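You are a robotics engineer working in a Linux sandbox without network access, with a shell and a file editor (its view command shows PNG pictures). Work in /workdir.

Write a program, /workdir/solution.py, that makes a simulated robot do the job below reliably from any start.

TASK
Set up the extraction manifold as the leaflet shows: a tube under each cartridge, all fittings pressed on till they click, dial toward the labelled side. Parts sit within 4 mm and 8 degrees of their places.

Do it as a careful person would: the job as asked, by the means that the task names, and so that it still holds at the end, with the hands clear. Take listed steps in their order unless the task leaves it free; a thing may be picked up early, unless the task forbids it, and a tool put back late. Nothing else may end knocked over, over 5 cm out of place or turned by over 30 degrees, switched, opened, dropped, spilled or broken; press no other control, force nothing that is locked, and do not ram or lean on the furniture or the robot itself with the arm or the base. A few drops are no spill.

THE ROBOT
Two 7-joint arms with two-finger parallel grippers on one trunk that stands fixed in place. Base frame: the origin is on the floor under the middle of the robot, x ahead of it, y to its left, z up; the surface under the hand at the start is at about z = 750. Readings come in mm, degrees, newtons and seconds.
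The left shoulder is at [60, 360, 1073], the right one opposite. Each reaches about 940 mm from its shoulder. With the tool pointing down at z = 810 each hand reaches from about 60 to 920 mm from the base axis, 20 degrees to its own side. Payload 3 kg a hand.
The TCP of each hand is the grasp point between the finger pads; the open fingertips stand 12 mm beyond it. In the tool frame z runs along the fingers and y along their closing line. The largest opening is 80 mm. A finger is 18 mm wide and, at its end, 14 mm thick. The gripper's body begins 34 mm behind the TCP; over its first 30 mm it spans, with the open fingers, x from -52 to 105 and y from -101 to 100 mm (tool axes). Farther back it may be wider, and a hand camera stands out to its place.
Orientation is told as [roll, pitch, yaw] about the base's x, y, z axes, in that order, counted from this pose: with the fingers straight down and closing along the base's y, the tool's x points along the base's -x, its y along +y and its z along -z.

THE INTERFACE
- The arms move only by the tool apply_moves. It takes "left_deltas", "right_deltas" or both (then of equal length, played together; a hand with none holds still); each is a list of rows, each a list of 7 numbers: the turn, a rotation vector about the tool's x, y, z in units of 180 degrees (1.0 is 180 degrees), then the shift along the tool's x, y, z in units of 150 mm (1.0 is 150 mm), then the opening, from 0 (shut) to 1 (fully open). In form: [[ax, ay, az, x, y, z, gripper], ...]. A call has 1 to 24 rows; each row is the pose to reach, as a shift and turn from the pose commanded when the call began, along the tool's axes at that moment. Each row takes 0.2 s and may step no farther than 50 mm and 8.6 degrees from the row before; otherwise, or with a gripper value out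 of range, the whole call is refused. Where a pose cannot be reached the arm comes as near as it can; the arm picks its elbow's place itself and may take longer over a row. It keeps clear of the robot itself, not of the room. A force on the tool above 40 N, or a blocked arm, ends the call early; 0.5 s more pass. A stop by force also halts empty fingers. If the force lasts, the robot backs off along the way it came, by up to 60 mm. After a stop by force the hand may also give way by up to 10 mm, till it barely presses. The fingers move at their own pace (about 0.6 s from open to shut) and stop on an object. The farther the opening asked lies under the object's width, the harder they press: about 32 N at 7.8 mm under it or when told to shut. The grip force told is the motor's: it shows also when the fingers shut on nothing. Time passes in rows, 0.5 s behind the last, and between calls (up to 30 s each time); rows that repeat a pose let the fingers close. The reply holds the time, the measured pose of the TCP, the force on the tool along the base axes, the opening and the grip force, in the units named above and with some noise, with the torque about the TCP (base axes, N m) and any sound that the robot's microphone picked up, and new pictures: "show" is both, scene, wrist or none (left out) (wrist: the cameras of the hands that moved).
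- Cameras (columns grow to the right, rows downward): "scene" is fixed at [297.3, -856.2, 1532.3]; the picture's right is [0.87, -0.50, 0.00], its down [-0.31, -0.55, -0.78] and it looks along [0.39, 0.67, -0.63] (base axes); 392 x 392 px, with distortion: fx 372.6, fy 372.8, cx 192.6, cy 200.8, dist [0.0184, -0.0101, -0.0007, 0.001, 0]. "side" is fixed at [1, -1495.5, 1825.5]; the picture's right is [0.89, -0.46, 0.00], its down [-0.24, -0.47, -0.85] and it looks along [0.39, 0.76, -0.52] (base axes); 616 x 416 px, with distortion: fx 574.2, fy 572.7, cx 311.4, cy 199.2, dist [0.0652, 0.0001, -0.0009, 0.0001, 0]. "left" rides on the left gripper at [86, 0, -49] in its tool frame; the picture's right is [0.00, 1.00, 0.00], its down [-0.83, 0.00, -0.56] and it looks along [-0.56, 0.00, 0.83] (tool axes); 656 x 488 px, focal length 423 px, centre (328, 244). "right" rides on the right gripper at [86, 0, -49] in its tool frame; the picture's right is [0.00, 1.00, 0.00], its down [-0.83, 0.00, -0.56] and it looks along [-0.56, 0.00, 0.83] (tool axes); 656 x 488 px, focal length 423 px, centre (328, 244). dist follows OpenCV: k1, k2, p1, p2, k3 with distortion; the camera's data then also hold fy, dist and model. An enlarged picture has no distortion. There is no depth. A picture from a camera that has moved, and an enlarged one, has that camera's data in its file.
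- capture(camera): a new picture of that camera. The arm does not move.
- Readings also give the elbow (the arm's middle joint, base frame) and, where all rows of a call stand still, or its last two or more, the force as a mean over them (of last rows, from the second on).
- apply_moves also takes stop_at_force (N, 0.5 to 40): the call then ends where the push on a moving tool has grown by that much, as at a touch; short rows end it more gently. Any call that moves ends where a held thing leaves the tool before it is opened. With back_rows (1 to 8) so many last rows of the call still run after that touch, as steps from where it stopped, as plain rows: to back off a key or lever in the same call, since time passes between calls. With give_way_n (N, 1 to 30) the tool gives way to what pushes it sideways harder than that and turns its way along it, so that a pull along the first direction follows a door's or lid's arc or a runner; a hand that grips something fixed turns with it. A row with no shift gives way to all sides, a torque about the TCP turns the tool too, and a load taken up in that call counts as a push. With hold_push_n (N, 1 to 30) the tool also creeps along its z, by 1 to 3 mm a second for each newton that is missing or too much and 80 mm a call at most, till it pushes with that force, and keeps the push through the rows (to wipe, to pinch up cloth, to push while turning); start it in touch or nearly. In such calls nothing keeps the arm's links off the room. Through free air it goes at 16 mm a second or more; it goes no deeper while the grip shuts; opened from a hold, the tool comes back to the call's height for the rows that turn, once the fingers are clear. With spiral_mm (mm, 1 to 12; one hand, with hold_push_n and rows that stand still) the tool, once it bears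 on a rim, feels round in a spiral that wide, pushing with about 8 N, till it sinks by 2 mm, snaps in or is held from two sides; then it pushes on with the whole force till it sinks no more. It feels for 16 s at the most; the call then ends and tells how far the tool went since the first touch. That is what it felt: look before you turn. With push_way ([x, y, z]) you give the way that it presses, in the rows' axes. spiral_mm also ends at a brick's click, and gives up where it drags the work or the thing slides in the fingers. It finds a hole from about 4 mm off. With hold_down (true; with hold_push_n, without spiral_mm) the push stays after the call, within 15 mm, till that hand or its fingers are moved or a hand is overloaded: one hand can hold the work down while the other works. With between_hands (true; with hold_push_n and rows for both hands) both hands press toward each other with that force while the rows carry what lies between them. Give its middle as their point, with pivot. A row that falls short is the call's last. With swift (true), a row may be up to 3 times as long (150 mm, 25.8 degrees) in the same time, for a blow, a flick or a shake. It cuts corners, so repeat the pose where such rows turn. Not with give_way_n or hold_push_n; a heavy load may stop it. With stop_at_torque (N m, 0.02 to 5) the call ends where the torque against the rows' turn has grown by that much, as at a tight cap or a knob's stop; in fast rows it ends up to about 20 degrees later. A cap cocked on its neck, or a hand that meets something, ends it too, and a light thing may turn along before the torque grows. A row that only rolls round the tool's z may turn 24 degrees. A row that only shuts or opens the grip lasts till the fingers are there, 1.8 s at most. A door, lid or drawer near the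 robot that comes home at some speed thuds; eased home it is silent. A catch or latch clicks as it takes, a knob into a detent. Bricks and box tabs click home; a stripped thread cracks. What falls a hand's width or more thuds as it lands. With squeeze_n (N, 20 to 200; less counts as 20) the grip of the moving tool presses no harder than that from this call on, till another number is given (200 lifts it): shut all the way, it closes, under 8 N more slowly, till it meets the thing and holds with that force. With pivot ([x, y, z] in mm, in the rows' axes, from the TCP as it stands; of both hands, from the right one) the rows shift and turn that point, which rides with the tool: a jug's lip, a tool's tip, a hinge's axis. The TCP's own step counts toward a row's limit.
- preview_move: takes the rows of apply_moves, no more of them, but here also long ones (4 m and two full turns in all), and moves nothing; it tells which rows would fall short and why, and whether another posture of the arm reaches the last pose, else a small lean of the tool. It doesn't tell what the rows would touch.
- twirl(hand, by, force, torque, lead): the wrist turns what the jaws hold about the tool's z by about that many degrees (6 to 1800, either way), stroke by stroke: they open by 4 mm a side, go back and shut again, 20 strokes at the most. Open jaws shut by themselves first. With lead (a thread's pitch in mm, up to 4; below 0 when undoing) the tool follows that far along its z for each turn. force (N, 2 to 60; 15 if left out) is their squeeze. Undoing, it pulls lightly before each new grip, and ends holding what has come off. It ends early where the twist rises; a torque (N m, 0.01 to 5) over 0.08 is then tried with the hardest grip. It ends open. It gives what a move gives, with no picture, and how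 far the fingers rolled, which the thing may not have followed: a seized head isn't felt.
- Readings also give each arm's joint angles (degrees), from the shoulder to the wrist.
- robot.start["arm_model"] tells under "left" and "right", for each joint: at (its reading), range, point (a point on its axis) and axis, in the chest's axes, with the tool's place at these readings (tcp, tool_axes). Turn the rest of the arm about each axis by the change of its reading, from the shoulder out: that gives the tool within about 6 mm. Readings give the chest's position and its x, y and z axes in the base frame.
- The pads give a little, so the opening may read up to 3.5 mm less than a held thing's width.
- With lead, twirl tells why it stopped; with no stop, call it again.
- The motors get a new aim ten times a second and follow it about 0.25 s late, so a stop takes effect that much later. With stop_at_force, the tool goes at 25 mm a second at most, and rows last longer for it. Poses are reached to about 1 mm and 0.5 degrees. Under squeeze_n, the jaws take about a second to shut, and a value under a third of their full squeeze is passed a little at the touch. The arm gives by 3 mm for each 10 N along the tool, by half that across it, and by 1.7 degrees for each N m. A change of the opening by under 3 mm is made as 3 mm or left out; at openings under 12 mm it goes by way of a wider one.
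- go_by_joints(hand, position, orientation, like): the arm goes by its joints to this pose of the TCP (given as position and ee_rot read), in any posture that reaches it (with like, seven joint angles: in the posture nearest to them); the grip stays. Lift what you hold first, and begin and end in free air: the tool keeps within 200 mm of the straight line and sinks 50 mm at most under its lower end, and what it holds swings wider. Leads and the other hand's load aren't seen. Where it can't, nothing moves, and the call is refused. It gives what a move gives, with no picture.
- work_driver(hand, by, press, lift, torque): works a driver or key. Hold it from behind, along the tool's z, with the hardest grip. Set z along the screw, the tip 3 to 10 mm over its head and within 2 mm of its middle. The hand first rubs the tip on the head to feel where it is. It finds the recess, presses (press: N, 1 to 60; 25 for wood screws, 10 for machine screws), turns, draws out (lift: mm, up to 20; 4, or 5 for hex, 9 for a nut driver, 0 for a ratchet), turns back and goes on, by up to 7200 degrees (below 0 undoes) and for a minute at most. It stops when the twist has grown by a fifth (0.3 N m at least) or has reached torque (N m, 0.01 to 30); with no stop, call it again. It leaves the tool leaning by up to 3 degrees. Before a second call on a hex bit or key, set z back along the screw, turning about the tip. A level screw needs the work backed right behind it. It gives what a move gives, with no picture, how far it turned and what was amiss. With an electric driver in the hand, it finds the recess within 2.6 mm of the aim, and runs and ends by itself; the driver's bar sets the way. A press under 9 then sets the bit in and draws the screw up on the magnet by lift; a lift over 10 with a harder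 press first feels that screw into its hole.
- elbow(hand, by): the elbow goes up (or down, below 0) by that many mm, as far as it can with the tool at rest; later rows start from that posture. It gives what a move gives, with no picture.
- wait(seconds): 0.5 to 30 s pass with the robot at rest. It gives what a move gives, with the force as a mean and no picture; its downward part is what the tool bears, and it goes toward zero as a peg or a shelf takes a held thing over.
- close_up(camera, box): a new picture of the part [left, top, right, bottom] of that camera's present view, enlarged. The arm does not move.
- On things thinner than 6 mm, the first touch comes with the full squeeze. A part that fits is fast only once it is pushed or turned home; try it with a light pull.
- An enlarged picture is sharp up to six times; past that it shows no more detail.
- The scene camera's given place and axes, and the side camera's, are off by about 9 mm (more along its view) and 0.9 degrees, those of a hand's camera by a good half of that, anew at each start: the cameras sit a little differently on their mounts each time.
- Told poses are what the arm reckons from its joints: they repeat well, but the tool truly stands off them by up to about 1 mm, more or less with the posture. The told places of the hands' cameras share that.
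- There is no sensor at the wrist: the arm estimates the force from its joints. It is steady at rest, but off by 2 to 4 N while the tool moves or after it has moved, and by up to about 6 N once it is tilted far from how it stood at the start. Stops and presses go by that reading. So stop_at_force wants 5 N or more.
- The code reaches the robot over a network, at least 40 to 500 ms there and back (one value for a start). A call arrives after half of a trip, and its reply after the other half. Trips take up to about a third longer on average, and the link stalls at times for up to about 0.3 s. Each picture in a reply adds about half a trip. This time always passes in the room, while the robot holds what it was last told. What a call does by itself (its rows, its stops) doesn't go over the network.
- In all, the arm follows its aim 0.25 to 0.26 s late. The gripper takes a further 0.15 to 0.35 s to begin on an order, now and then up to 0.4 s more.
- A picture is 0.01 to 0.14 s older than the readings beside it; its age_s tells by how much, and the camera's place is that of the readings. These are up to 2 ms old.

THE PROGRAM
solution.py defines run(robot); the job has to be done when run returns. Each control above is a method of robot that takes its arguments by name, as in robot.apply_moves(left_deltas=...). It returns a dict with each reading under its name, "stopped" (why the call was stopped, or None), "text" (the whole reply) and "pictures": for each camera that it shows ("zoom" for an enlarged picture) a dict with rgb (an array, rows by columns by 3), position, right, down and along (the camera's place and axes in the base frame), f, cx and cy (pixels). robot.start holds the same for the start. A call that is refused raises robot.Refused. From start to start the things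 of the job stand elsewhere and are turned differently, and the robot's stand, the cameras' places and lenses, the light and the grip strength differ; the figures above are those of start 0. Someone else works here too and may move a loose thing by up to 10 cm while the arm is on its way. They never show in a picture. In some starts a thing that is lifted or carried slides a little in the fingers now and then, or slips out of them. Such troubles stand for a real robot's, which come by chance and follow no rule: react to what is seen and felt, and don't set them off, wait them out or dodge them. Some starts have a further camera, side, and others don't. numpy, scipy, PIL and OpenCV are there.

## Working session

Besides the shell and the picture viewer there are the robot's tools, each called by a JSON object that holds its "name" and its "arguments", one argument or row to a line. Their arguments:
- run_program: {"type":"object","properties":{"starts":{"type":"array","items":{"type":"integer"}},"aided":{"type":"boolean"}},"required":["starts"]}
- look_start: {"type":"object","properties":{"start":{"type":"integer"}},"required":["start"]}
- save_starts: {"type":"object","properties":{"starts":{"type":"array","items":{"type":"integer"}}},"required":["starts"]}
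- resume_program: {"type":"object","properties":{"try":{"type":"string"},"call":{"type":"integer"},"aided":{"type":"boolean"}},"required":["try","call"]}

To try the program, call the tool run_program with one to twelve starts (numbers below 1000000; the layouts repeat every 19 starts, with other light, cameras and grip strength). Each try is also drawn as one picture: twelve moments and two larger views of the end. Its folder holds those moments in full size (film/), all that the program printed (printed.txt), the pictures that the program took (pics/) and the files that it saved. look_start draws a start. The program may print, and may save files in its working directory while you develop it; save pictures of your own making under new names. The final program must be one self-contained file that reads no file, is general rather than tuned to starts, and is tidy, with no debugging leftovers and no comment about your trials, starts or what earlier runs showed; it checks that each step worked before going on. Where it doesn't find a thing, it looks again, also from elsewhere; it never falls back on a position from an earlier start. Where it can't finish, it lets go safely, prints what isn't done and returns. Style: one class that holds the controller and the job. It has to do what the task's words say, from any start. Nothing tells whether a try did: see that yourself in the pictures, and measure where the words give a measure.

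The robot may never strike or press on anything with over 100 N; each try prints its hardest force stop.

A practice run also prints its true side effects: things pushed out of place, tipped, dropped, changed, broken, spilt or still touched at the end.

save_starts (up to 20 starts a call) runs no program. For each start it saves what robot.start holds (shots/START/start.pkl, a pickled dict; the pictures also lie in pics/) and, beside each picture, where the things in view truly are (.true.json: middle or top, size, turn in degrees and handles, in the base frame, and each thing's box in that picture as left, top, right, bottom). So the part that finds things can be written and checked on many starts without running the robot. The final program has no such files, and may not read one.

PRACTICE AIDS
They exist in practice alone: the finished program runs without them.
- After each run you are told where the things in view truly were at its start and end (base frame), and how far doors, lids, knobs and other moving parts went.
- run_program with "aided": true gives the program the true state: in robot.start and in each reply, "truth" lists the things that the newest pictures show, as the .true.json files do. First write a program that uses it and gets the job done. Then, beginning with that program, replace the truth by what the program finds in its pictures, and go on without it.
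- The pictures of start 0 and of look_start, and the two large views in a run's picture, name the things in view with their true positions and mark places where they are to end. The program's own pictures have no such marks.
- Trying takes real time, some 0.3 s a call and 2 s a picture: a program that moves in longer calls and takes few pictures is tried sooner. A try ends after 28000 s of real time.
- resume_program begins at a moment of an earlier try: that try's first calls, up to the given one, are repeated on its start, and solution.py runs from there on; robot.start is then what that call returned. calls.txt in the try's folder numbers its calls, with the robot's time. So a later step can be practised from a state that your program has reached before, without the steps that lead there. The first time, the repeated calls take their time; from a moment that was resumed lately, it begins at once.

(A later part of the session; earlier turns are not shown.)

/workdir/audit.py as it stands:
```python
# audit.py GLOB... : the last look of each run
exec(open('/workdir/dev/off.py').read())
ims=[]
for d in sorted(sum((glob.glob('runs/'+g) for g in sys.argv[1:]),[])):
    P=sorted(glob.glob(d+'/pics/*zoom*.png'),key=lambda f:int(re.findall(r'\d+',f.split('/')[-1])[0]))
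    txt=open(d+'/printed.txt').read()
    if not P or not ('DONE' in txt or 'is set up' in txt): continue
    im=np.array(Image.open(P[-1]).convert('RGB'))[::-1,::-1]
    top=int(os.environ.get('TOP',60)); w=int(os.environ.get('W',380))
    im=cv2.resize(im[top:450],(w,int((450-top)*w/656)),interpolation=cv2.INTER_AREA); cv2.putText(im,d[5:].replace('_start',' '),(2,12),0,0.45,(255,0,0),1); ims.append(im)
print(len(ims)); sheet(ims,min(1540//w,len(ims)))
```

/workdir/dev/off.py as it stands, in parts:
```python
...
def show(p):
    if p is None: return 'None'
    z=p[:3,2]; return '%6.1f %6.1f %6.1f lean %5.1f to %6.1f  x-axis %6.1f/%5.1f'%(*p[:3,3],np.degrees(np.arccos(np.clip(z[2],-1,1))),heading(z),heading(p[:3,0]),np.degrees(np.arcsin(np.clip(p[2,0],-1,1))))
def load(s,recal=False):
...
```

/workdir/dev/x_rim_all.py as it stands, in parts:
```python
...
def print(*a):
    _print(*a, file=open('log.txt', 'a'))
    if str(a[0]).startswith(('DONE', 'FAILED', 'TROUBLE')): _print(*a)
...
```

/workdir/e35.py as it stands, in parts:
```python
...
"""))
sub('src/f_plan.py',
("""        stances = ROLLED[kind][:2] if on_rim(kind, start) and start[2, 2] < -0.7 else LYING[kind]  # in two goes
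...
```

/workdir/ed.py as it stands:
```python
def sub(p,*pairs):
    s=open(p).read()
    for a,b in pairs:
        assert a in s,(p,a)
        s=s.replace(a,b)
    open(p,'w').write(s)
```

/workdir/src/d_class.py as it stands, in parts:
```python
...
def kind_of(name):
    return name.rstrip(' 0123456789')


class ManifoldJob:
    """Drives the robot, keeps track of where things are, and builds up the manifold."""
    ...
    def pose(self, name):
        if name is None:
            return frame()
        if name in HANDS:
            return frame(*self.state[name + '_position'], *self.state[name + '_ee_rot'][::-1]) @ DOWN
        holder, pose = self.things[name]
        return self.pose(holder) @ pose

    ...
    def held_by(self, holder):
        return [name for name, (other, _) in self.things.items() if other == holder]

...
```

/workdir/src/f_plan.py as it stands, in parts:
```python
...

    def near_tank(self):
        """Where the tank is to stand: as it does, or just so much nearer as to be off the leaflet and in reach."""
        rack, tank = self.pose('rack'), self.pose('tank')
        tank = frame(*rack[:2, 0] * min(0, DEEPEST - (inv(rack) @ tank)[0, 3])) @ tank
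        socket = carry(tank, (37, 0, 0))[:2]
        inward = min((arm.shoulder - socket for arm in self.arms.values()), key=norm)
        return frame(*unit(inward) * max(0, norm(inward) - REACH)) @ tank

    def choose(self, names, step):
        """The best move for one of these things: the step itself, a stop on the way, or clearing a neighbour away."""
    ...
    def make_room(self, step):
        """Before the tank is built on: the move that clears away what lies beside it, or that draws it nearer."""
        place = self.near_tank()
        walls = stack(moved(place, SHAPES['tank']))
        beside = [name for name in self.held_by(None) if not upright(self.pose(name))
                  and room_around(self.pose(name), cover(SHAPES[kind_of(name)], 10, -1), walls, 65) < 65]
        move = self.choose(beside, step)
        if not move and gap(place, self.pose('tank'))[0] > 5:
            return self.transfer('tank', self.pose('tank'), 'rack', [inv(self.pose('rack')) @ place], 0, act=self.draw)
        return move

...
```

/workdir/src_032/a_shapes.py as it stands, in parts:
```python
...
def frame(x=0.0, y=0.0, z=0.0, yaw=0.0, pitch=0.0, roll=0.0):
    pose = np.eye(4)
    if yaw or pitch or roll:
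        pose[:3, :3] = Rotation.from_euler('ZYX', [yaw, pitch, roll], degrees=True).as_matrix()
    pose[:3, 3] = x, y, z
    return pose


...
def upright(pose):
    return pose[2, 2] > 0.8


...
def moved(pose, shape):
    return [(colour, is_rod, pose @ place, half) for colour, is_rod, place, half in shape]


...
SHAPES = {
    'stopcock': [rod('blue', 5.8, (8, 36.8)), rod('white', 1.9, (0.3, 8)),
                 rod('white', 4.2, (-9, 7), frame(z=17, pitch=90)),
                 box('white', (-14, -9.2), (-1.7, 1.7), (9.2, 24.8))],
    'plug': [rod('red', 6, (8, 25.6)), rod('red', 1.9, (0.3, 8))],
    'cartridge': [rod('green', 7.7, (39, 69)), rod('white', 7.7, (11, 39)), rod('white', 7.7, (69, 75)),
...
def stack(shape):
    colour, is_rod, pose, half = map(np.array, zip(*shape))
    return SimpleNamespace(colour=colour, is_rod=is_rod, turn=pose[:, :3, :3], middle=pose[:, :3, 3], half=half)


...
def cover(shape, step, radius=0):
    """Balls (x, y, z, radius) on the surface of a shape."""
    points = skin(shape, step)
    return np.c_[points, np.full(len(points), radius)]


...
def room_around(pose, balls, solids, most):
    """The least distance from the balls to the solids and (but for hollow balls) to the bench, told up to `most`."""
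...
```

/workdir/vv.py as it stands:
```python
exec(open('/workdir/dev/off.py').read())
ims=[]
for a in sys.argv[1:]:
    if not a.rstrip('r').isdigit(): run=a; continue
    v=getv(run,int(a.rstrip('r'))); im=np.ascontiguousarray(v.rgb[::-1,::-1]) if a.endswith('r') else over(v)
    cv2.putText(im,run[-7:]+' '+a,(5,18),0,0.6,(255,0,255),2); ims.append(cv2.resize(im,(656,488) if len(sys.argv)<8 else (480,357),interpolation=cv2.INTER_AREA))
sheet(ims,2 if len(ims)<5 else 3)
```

View /workdir/v.png

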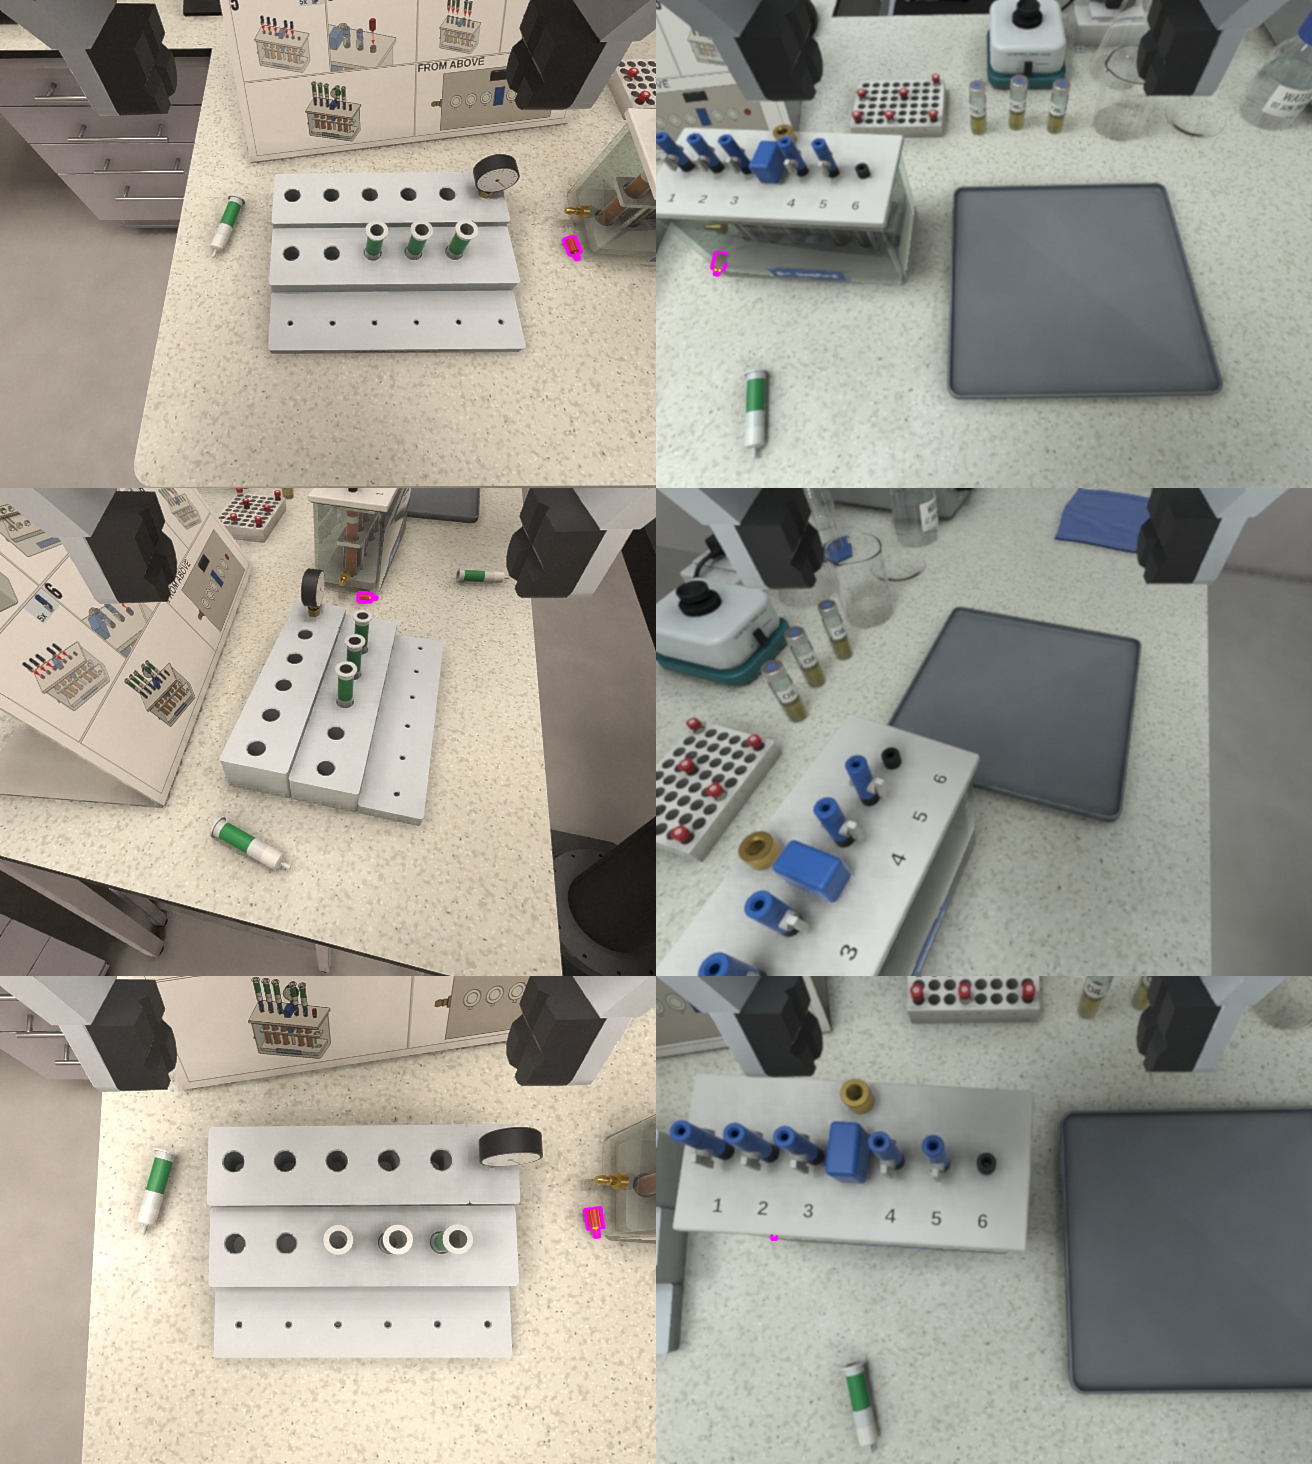

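```bash
cd /workdir && cp -r src src_034 && cat > e36.py <<'EOF'
from ed import sub
sub('src/f_plan.py',
("""    def near_tank(self):
        \"\"\"Where the tank is to stand: as it does, or just so much nearer as to be off the leaflet and in reach.\"\"\"
        rack, tank = self.pose('rack'), self.pose('tank')
""","""    def near_enough(self, tank):
        \"\"\"A place for the tank: the given one, or just so much nearer as to be off the leaflet and in reach.\"\"\"
        rack = self.pose('rack')
"""),
("""or that draws it nearer.\"\"\"
        place = self.near_tank()
        walls = stack(moved(place, SHAPES['tank']))
        beside = [name for name in self.held_by(None) if not upright(self.pose(name))
                  and room_around(self.pose(name), cover(SHAPES[kind_of(name)], 10, -1), walls, 65) < 65]
        move = self.choose(beside, step)
""","""or that draws it elsewhere.\"\"\"
        def room(tank, names):
            walls = stack(moved(tank, SHAPES['tank']))
            return min([65] + [room_around(self.pose(name), cover(SHAPES[kind_of(name)], 10, -1), walls, 65)
                               for name in names])

        place, others = self.near_enough(self.pose('tank')), [name for name in self.held_by(None) if name != 'tank']
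        beside = [name for name in others if not upright(self.pose(name)) and room(place, [name]) < 65]
        move = self.choose(beside, step)
        if not move and room(place, beside) < 20:  # neither the fingers nor a stick get at what lies there
            aside = [self.near_enough(frame(*25 * frame(yaw=yaw)[:2, 0]) @ place) for yaw in range(0, 360, 30)]
            place = max([place, *aside], key=lambda tank: room(tank, others) + 10 * (tank is place))
"""))
EOF
python e36.py && export OMP_NUM_THREADS=1 && awk 'length>120' src/*.py; time python t91.py runs/034_start234/survey0036.pkl | cut -c1-900; grep -n "40 N" runs/034_start228/log.txt | head -1 | cut -c1-200; for s in 227 235; do n=$(grep -n "missed" runs/034_start$s/log.txt | head -1 | cut -d: -f1); sed -n "$((n-12)),$((n))p" runs/034_start$s/log.txt | grep -v joints | cut -c1-150; done
```

```text
(33, 'st2 L -141/51>-3/-39 @0,0 1.6 | ta R 86/-0>86/-0 @111,-240 0.3 DRAW 25 | tu5 L -60/0>-90/-0 @112,-100 15.0 PUSH pl -42,0 | tu5 L -90/-0>-60/0 @134,210 2.1 | pl1 L -15/-20>-115/-20 @-73,-30 3.6 | ca R 1/-0>-4/-0 0.4 | tu1 R 75/-0>86/-0 0.4 | tu2 R 75/-0>86/-0 0.4 | tu3 R 105/8>86/8 0.8 | tu4 R 90/-0>86/-0 0.5 | tu5 R 75/-8>86/-8 0.9 | li R 0/0>-4/-0 0.2 | st2 R 15/0>116/-0 0.2 | st1 L -109/51>-2/-40 @0,0 1.5 | st1 R 15/0>116/-0 0.4 | st5 L 129/51>-2/-39 @0,0 2.3 | st5 R 15/0>116/-0 0.4 | st3 L 41/46>-2/-44 @0,0 3.1 | st3 R 15/0>116/-0 0.5 | st4 R -178/51>90/-39 @0,0 1.4 | st4 R 60/-0>71/-0 0.1 | pl1 L -115/51>0/-39 @0,0 2.0 | pl1 R 30/0>56/-0 0.6 | ca1 R 135/0>56/-0 0.1 | ca2 R 90/-0>71/-0 0.1 | ca4 R -167/-0>73/0 @-64,6 1.6 | ca4 L -107/51>-15/-37 @68,42 1.4 | ca4 R 135/-0>71/-0 0.3 | ca5 L -14/0>-104/-1 @-67,7 1.8 | ca5 L -104/51>-15/-37 @68,42 1.2 | ca5 R 135/-0>56/-0 0.3 | ca3 R
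667:   #550 t938 r apply n1 {'squeeze_n': 33} p[662.2 -13.3 782. ] F[-0.9 -0.4  2.9] o11.2 g34 stopped in row 1 (right hand): the force on the tool passed its limit at 40 N (the readings are from afte
   #362 t714 r apply n1 {'squeeze_n': 33} p[579.   61.4 762.8] F[-0.8  1.4 -0.5] o33.9 g0  
   #363 t716 r apply n4  p[579.1  61.2 807.9] F[-0.4  0.6 -2.1] o33.9 g0  
  fit v364 stopcock 0.83 d[ 0.4 -0.1  0.1] r[ 0.1 -0.2 -1. ]
MOVE call 364 t716 step 10: stopcock 2 left -107/51>-34/-39 to rack [0. 0. 5.] cost 1.0 
   #365 t723 r apply n23 {'swift': True} p[ 248.9 -680.1 1098.5] F[-0.1  0.7 -2.2] o33.9 g0  
   #366 t728 l apply n22 {'swift': True} p[566.1  17.5 802.7] F[ 0.4  1.8 -0.4] o22.0 g0  
  fit v367 stopcock 0.80 d[-0.2 -0.4 -0. ] r[-0.3 -0.5  0.1]
   #368 t731 l apply n3  p[573.1  42.7 780.8] F[-0.1 -0.2  0.2] o22.0 g0  
   #369 t733 l apply n5 {'stop_at_force': 10} p[578.6  61.5 765.7] F[ 0.2  0.3 -0.6] o22.0 g0  
   #370 t734 l apply n1 {'squeeze_n': 33} p[578.6  61.3 766. ] F[ 0.2  0.2 -0.5] o0.0 g28  
   #371 t736 l apply n1 {'squeeze_n': 33} p[578.6  61.3 766. ] F[ 0.2  0.2 -0.5] o22.0 g0  
   #372 t737 l apply n3  p[565.3  17.  803.2] F[ 0.9  1.4 -2. ] o22.0 g0  
TROUBLE step 10 call 372 the stopcock was missed
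   #31 t68 r go_by n0  p[ 249.4 -680.2 1100.2] F[-0.1 -0.5  0.9] o33.6 g0  
   #32 t69 r apply n1 {'swift': True} p[ 251.2 -680.2 1100.1] F[-0.5 -0.9  1.2] o33.6 g0  
   #33 t70 l apply n1 {'swift': True} p[ 250.4  659.3 1102.3] F[ 1.5 -2.5 -0.7] o28.6 g0  
   #34 t74 l go_by n0  p[ 605.2 -213.6 1016.5] F[ 0.7 -0.8 -0.4] o28.6 g0  
   #35 t76 l apply n5 {'swift': True} p[ 605.  -213.5  821.7] F[ 0.8  0.8 -0.1] o28.6 g0  
  fit v36 stopcock 0.85 d[-0.6 -0.7 -0. ] r[ 1.7 -2.5  0.2]
   #37 t78 l apply n3  p[ 614.6 -221.1  788.8] F[ 0.6 -0.7 -2. ] o28.6 g0  
   #38 t80 l apply n5 {'stop_at_force': 10} p[ 621.6 -226.9  765.4] F[ 1.1 -2.5  0.2] o28.6 g0  
   #39 t81 l apply n1 {'squeeze_n': 33} p[ 621.5 -226.9  765.4] F[ 1.7 -2.4 -1.3] o0.0 g24  
   #40 t82 l apply n1 {'squeeze_n': 33} p[ 621.5 -226.9  765.4] F[ 1.6 -2.3 -1.2] o29.0 g0  
   #41 t84 l apply n3  p[ 604.1 -214.1  821.3] F[ 1.6 -2.3 -0.9] o29.0 g0  
TROUBLE step 0 call 41 the stopcock was missed
real	0m37.100s
user	0m36.942s
sys	0m0.088s
```

```bash
cd /workdir && export OMP_NUM_THREADS=1 && python audit.py '034_*'
```

```text
11
```

View /workdir/v.png

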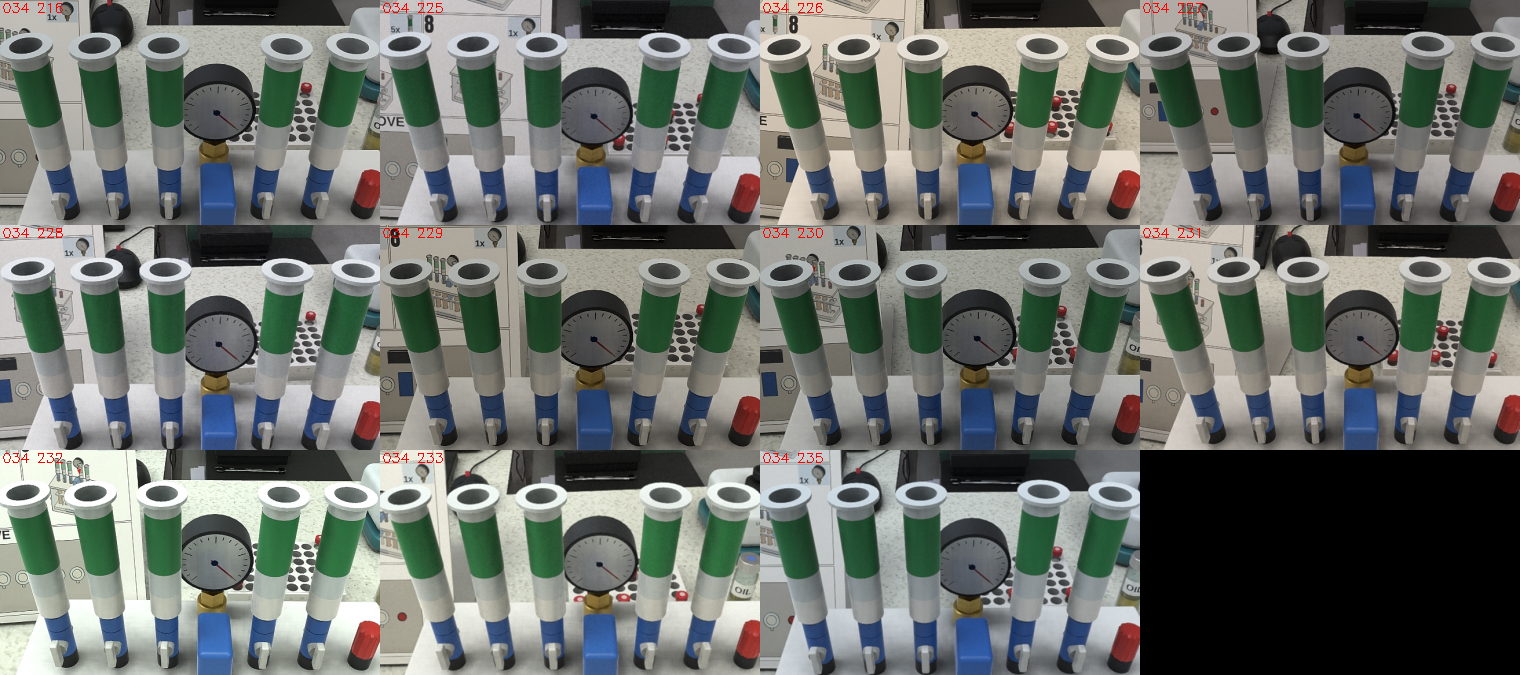

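```bash
cd /workdir && sed -n 655,675p runs/034_start228/log.txt | cut -c1-170; grep "MOVE call" runs/034_start235/log.txt | head -4 | cut -c1-120; for r in 027_start157 028_start165 031_start203; do n=$(grep -n "missed" runs/$r/log.txt | head -1 | cut -d: -f1); sed -n "$((n-4)),$((n-3))p" runs/$r/log.txt | cut -c1-130; done; for b in 029 030 031 032 034; do echo $b $(grep -h "was missed" runs/${b}_*/printed.txt | wc -l) $(grep -l "40 N" runs/${b}_*/log.txt | wc -l); done
```

```text
   #540 t924 r apply n1  p[653.5 -16.9 782.9] F[-1.6 -1.9  0.9] o10.9 g34  
   #541 t925 r apply n1 {'squeeze_n': 33} p[653.5 -16.7 780.9] F[-0.2  0.  -2.2] o33.9 g0  
   #542 t927 r apply n4  p[653.3 -17.  825.9] F[-0.3 -0.9 -1.6] o33.9 g0  
  fit v543 plug 0.81 d[ 0.8 -0.9  1.4] r[ 0.  0. -0.]
MOVE call 543 t927 step 12: plug 1 right -1/0>71/0 to lid [  0. -81.  20.] cost 0.4 
   #544 t930 r apply n7 {'swift': True} p[ 654.1  -18.1 1066.2] F[-0.4  1.3  0. ] o21.8 g0  
      joints [30.5 26.9 -0.8 81.8  0.2 71.4 30.4] asked [30.6 26.8 -1.  81.9  0.5 71.3 30.4]
   #545 t932 r go_by n0  p[ 662.5  -14.6 1065.6] F[-1.1 -1.4 -1.3] o21.8 g0  
   #546 t934 r apply n6 {'swift': True} p[661.9 -14.  839.1] F[ 0.4 -0.7 -0.2] o21.8 g0  
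  fit v547 plug 0.82 d[0.2 0.4 0.7] r[-0.  -0.3 -0. ]
   #548 t935 r apply n3  p[662.6 -14.4 804.4] F[-0.9 -0.9  0.4] o21.8 g0  
   #549 t937 r apply n5 {'stop_at_force': 10} p[661.7 -14.1 778.9] F[-1.9 -1.2  0.5] o21.8 g0  
   #550 t938 r apply n1 {'squeeze_n': 33} p[662.2 -13.3 782. ] F[-0.9 -0.4  2.9] o11.2 g34 stopped in row 1 (right hand): the force on the tool passed its limit at 40 N (
   #551 t943 r apply n23 {'swift': True} p[ 738.5 -284.   930.2] F[-0.4 -1.3  0.1] o11.2 g34  {'stops so far': '1, the hardest at 40 N'}
  fit v552 plug 0.66 d[-0.3  0.7  0.8] r[ 1.2 -0.1  0.6]
  fit v552 lid 0.83 d[0.5 0.3 0.2] r[0. 0. 0.]
   #553 t945 r apply n2  p[ 739.  -283.2  918.9] F[-0.7 -0.3 -0.1] o11.2 g34  {'stops so far': '1, the hardest at 40 N'}
  fit v554 plug 0.66 d[ 0.1  0.2 -0.2] r[ 0.4 -0.2 -0.1]
  fit v554 lid 0.87 d[0.5 0.3 0.3] r[ 0.  0. -0.]
   #555 t950 r apply n24 {'stop_at_force': 24} p[ 740.2 -283.2  908.7] F[-1.2 -1.6  3.4] o11.2 g34 stopped in row 20 (right hand): FORCE; the commanded pose now lies on t
   #556 t950 r apply n2  p[ 739.2 -282.7  915.4] F[ 0.3  0.2 -1. ] o11.2 g34  {'stops so far': '1, the hardest at 40 N'}
MOVE call 16 t33 step 0: stopcock 3 right 11/-20>-139/-21 to rack [-63.  -30.4   6. ] cost 1.8 
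MOVE call 29 t60 step 0: stopcock 4 left -34/-20>-144/-21 to rack [ -61.9 -121.7    6. ] cost 3.2 
MOVE call 61 t121 step 0: stopcock 4 left 153/46>-4/-43 to rack [0. 0. 5.] cost 2.0 
MOVE call 77 t148 step 0: stopcock 4 left -3/-44>-6/-44 to rack [0. 0. 5.] cost 1.4 
   #25 t46 l apply n5 {'stop_at_force': 10} p[531.6  -1.  764.8] F[-2.7  1.  -0.2] o40.9 g0  
   #26 t47 l apply n1  p[531.6  -0.9 764.9] F[-2.2  1.1  0.2] o18.9 g32  
   #25 t51 l apply n5 {'stop_at_force': 10} p[ 557.7 -172.9  764.9] F[0.1 0.2 2.1] o29.3 g0  
   #26 t52 l apply n1  p[ 557.6 -173.   765. ] F[0.1 0.2 2.1] o0.0 g26  
   #22 t40 r apply n5 {'stop_at_force': 10} p[ 552.9 -176.   763.6] F[-0.2 -0.6  0.5] o28.5 g0  
   #23 t41 r apply n1  p[ 552.9 -176.1  763.7] F[ 0.5 -0.3  1.1] o0.0 g25  
029 0 1
030 0 0
031 1 0
032 2 1
034 2 1
```

```bash
cd /workdir && export OMP_NUM_THREADS=1 && python - <<'EOF'
exec(open('/workdir/dev/off.py').read())
for run,call,kind in (('034_start227',370,'stopcock'),('032_start213',375,'plug')):
    S=sorted(glob.glob(f'runs/{run}/state*.pkl'))
    for f in ([f for f in S if int(f[-8:-4])<=call][-1],[f for f in S if int(f[-8:-4])>call][0]):
        job=ManifoldJob.__new__(ManifoldJob); vars(job).update(pickle.load(open(f,'rb'))[1])
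        print(run,f[-8:-4],[show(job.pose(n)) for n in job.held_by(None) if kind_of(n)==kind])
EOF
python vv.py 034_start227 367; grep -h "o1[0-9]\.[0-9] g" runs/031_*/log.txt | grep "apply n1  " | sed 's/.* o\([0-9.]*\) g\([0-9]*\).*/\2/' | sort -n | uniq -c | awk '{printf "%s:%s ",$2,$1}'; echo;  grep -h "squeeze_n" runs/034_*/log.txt | grep " o1[0-9]\.[0-9] g" | sed 's/.* o\([0-9.]*\) g\([0-9]*\).*/\2/' | sort -n | uniq -c | awk '{printf "%s:%s ",$2,$1}'; echo; for s in 195 203 204 205 206 207 208 209 210 211 212; do f=$(ls runs/03[01]_start$s/log.txt); echo $s $(grep -h "apply n1  " $f | sed 's/.* o\([0-9.]*\) g\([0-9]*\).*/\1 \2/' | awk '$2>15 && $1>5 && $1<17' | sort -n | awk '{a[int($1)]++; g+=$2} END{for(k in a) printf "%s:%d ",k,a[k]; print "g",g/NR}'); done
```

```text
034_start227 0364 [' 588.8   95.4  756.1 lean  90.2 to -106.6  x-axis  163.4/ 11.3', ' 562.5  -33.2  755.8 lean  90.1 to  -38.0  x-axis -128.0/ 11.6']
034_start227 0388 [' 562.4  -33.1  755.7 lean  90.3 to  -37.6  x-axis -127.5/ 11.3', ' 548.5   45.1  755.9 lean  90.3 to -102.8  x-axis  167.3/ 12.5']
032_start213 0367 [' 552.3  272.5  756.1 lean  90.0 to  120.5  x-axis  157.1/-90.0']
032_start213 0395 [' 495.1  319.6  755.8 lean  90.2 to -177.7  x-axis    9.6/-89.8']
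27:4 28:49 29:1 32:2 33:61 34:65 35:9 36:220 37:111 38:8 40:1 41:55 42:53 43:2 44:3 45:42 46:6 
26:4 27:12 28:34 29:76 30:32 31:33 32:30 33:46 34:41 35:2 36:32 
195 10:23 11:2 13:2 14:34 15:6 g 44.9254
203 10:19 11:4 14:24 g 37.0213
204 5:1 10:18 11:3 14:35 15:10 g 34.0149
205 10:24 11:4 14:17 15:6 g 36.0392
206 10:23 11:1 13:2 14:17 15:13 g 41.0179
207 10:1 11:24 13:2 14:12 15:13 g 27.9615
208 5:1 10:20 11:4 13:8 14:23 15:6 g 36.0161
209 5:1 10:17 11:7 13:5 14:18 15:4 g 42.0385
210 5:1 10:17 11:9 13:1 14:27 15:4 g 36.0508
211 10:37 11:3 13:3 14:19 g 33.0161
212 10:17 11:2 13:2 14:17 15:9 g 45.0426
```

View /workdir/v.png

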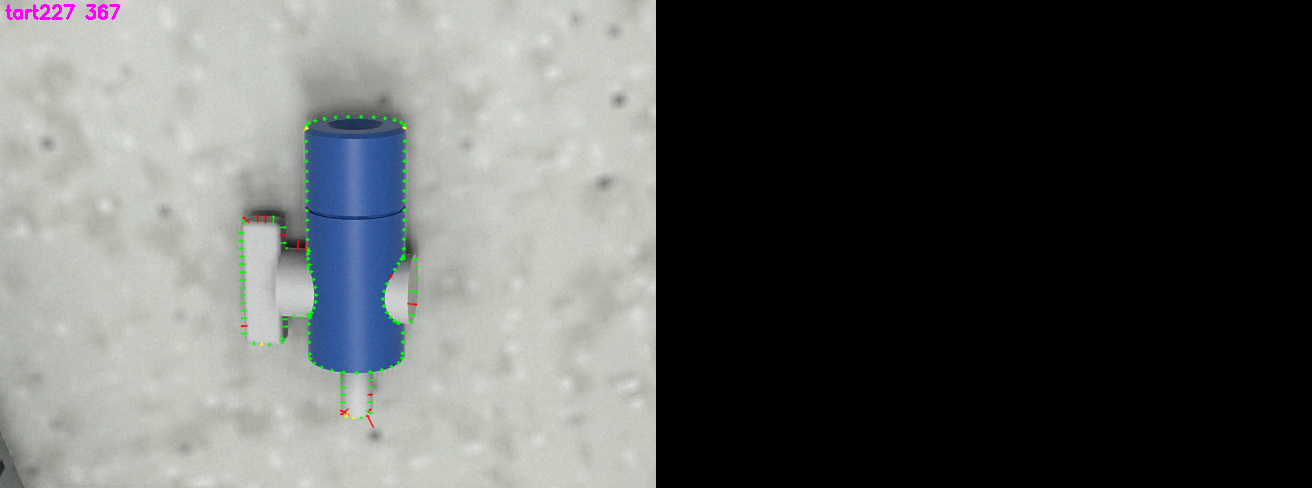

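```bash
cd /workdir && cp -r src src_035 && cat src/*.py > solution.py && python -m py_compile solution.py && (python -m pyflakes solution.py 2>/dev/null; true) && grep -c "^class " solution.py && grep -n "open(\|pickle\|DEV\|truth\|start[0-9]\|print(" solution.py; wc -l solution.py; sed -n 110,152p src/d_class.py; tail -5 src/d_class.py; grep -n "near_tank" solution.py; python - <<'EOF'
import ast,re
s=open('/workdir/solution.py').read(); t=ast.parse(s)
names=[n.name for n in ast.walk(t) if isinstance(n,ast.FunctionDef)]+[x.id for n in t.body if isinstance(n,ast.Assign) for tg in n.targets for x in ast.walk(tg) if isinstance(x,ast.Name)]
print([n for n in set(names) if len(re.findall(r'\b%s\b'%n,s))<2])
EOF
```

```text
1
1762:        print(f'Setback: {trouble}.')
1774:            print('Not in place: ' + ', '.join(f'{number} x {kind}' for kind, number in left.items()))
1776:            print('The manifold is set up.')
1782 solution.py

    def shift(self, name, pose):
        """Notes that a thing has moved, and its whole stack with it."""
        base = self.base(name)
        self.note(base, pose @ inv(self.pose(name)) @ self.pose(base))

    def next_step(self):
        """The number of the first step that isn't done, and that step with its host's name."""
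        number = min(set(range(len(STEPS))) - set(self.placed))
        kind, host, seat, depth = STEPS[number]
        return number, (kind, self.placed.get(host, host), seat, depth)

    def held_by(self, holder):
        return [name for name, (other, _) in self.things.items() if other == holder]

    def shapes(self, without=()):
        return [solid for name in self.things if name not in without
                for solid in moved(self.pose(name), SHAPES[kind_of(name)])]

    def obstacles(self, without=()):
        keep_out = moved(self.pose('rack') if 'rack' in self.things else frame(500, z=BENCH), KEEP_OUT)
        return stack(self.shapes([*without, *self.held_by(self.working)]) + keep_out)

    # ---- moving

    def after(self, reply):
        """Takes in the reply to a move; tells why it stopped, if it did."""
        self.state = reply
        if 'left the tool' in (reply['stopped'] or ''):
            raise RuntimeError('a thing has slipped out of the jaws')
        return reply['stopped']

    def play(self, paths, **options):
        """Takes each hand through its tool poses; tells why it stopped, if it did."""
        starts = {hand: self.pose(hand) for hand in paths}
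        length = max(map(len, paths.values()))
        for first in range(0, length, 24):
            rows = {}
            for hand, path in paths.items():
                part = [path[min(k, len(path) - 1)] for k in range(first, min(first + 24, length))]
                steps = [untwist(inv(starts[hand]) @ pose) for pose in part]
                rows[hand + '_deltas'] = [np.r_[step[3:] / 180, step[:3] / 150, self.opening[hand] / 80].tolist()
                                          for step in steps]
            self.play({hand: glide([self.pose(hand), looking(np.add(eye, aside), (*target, BENCH))], 90, 20)
                       for hand, (eye, target) in zip(HANDS, stations)}, swift=True)
            for hand in HANDS:
                views[hand].append(self.look(hand))
        return views
['__init__', 'run']
```

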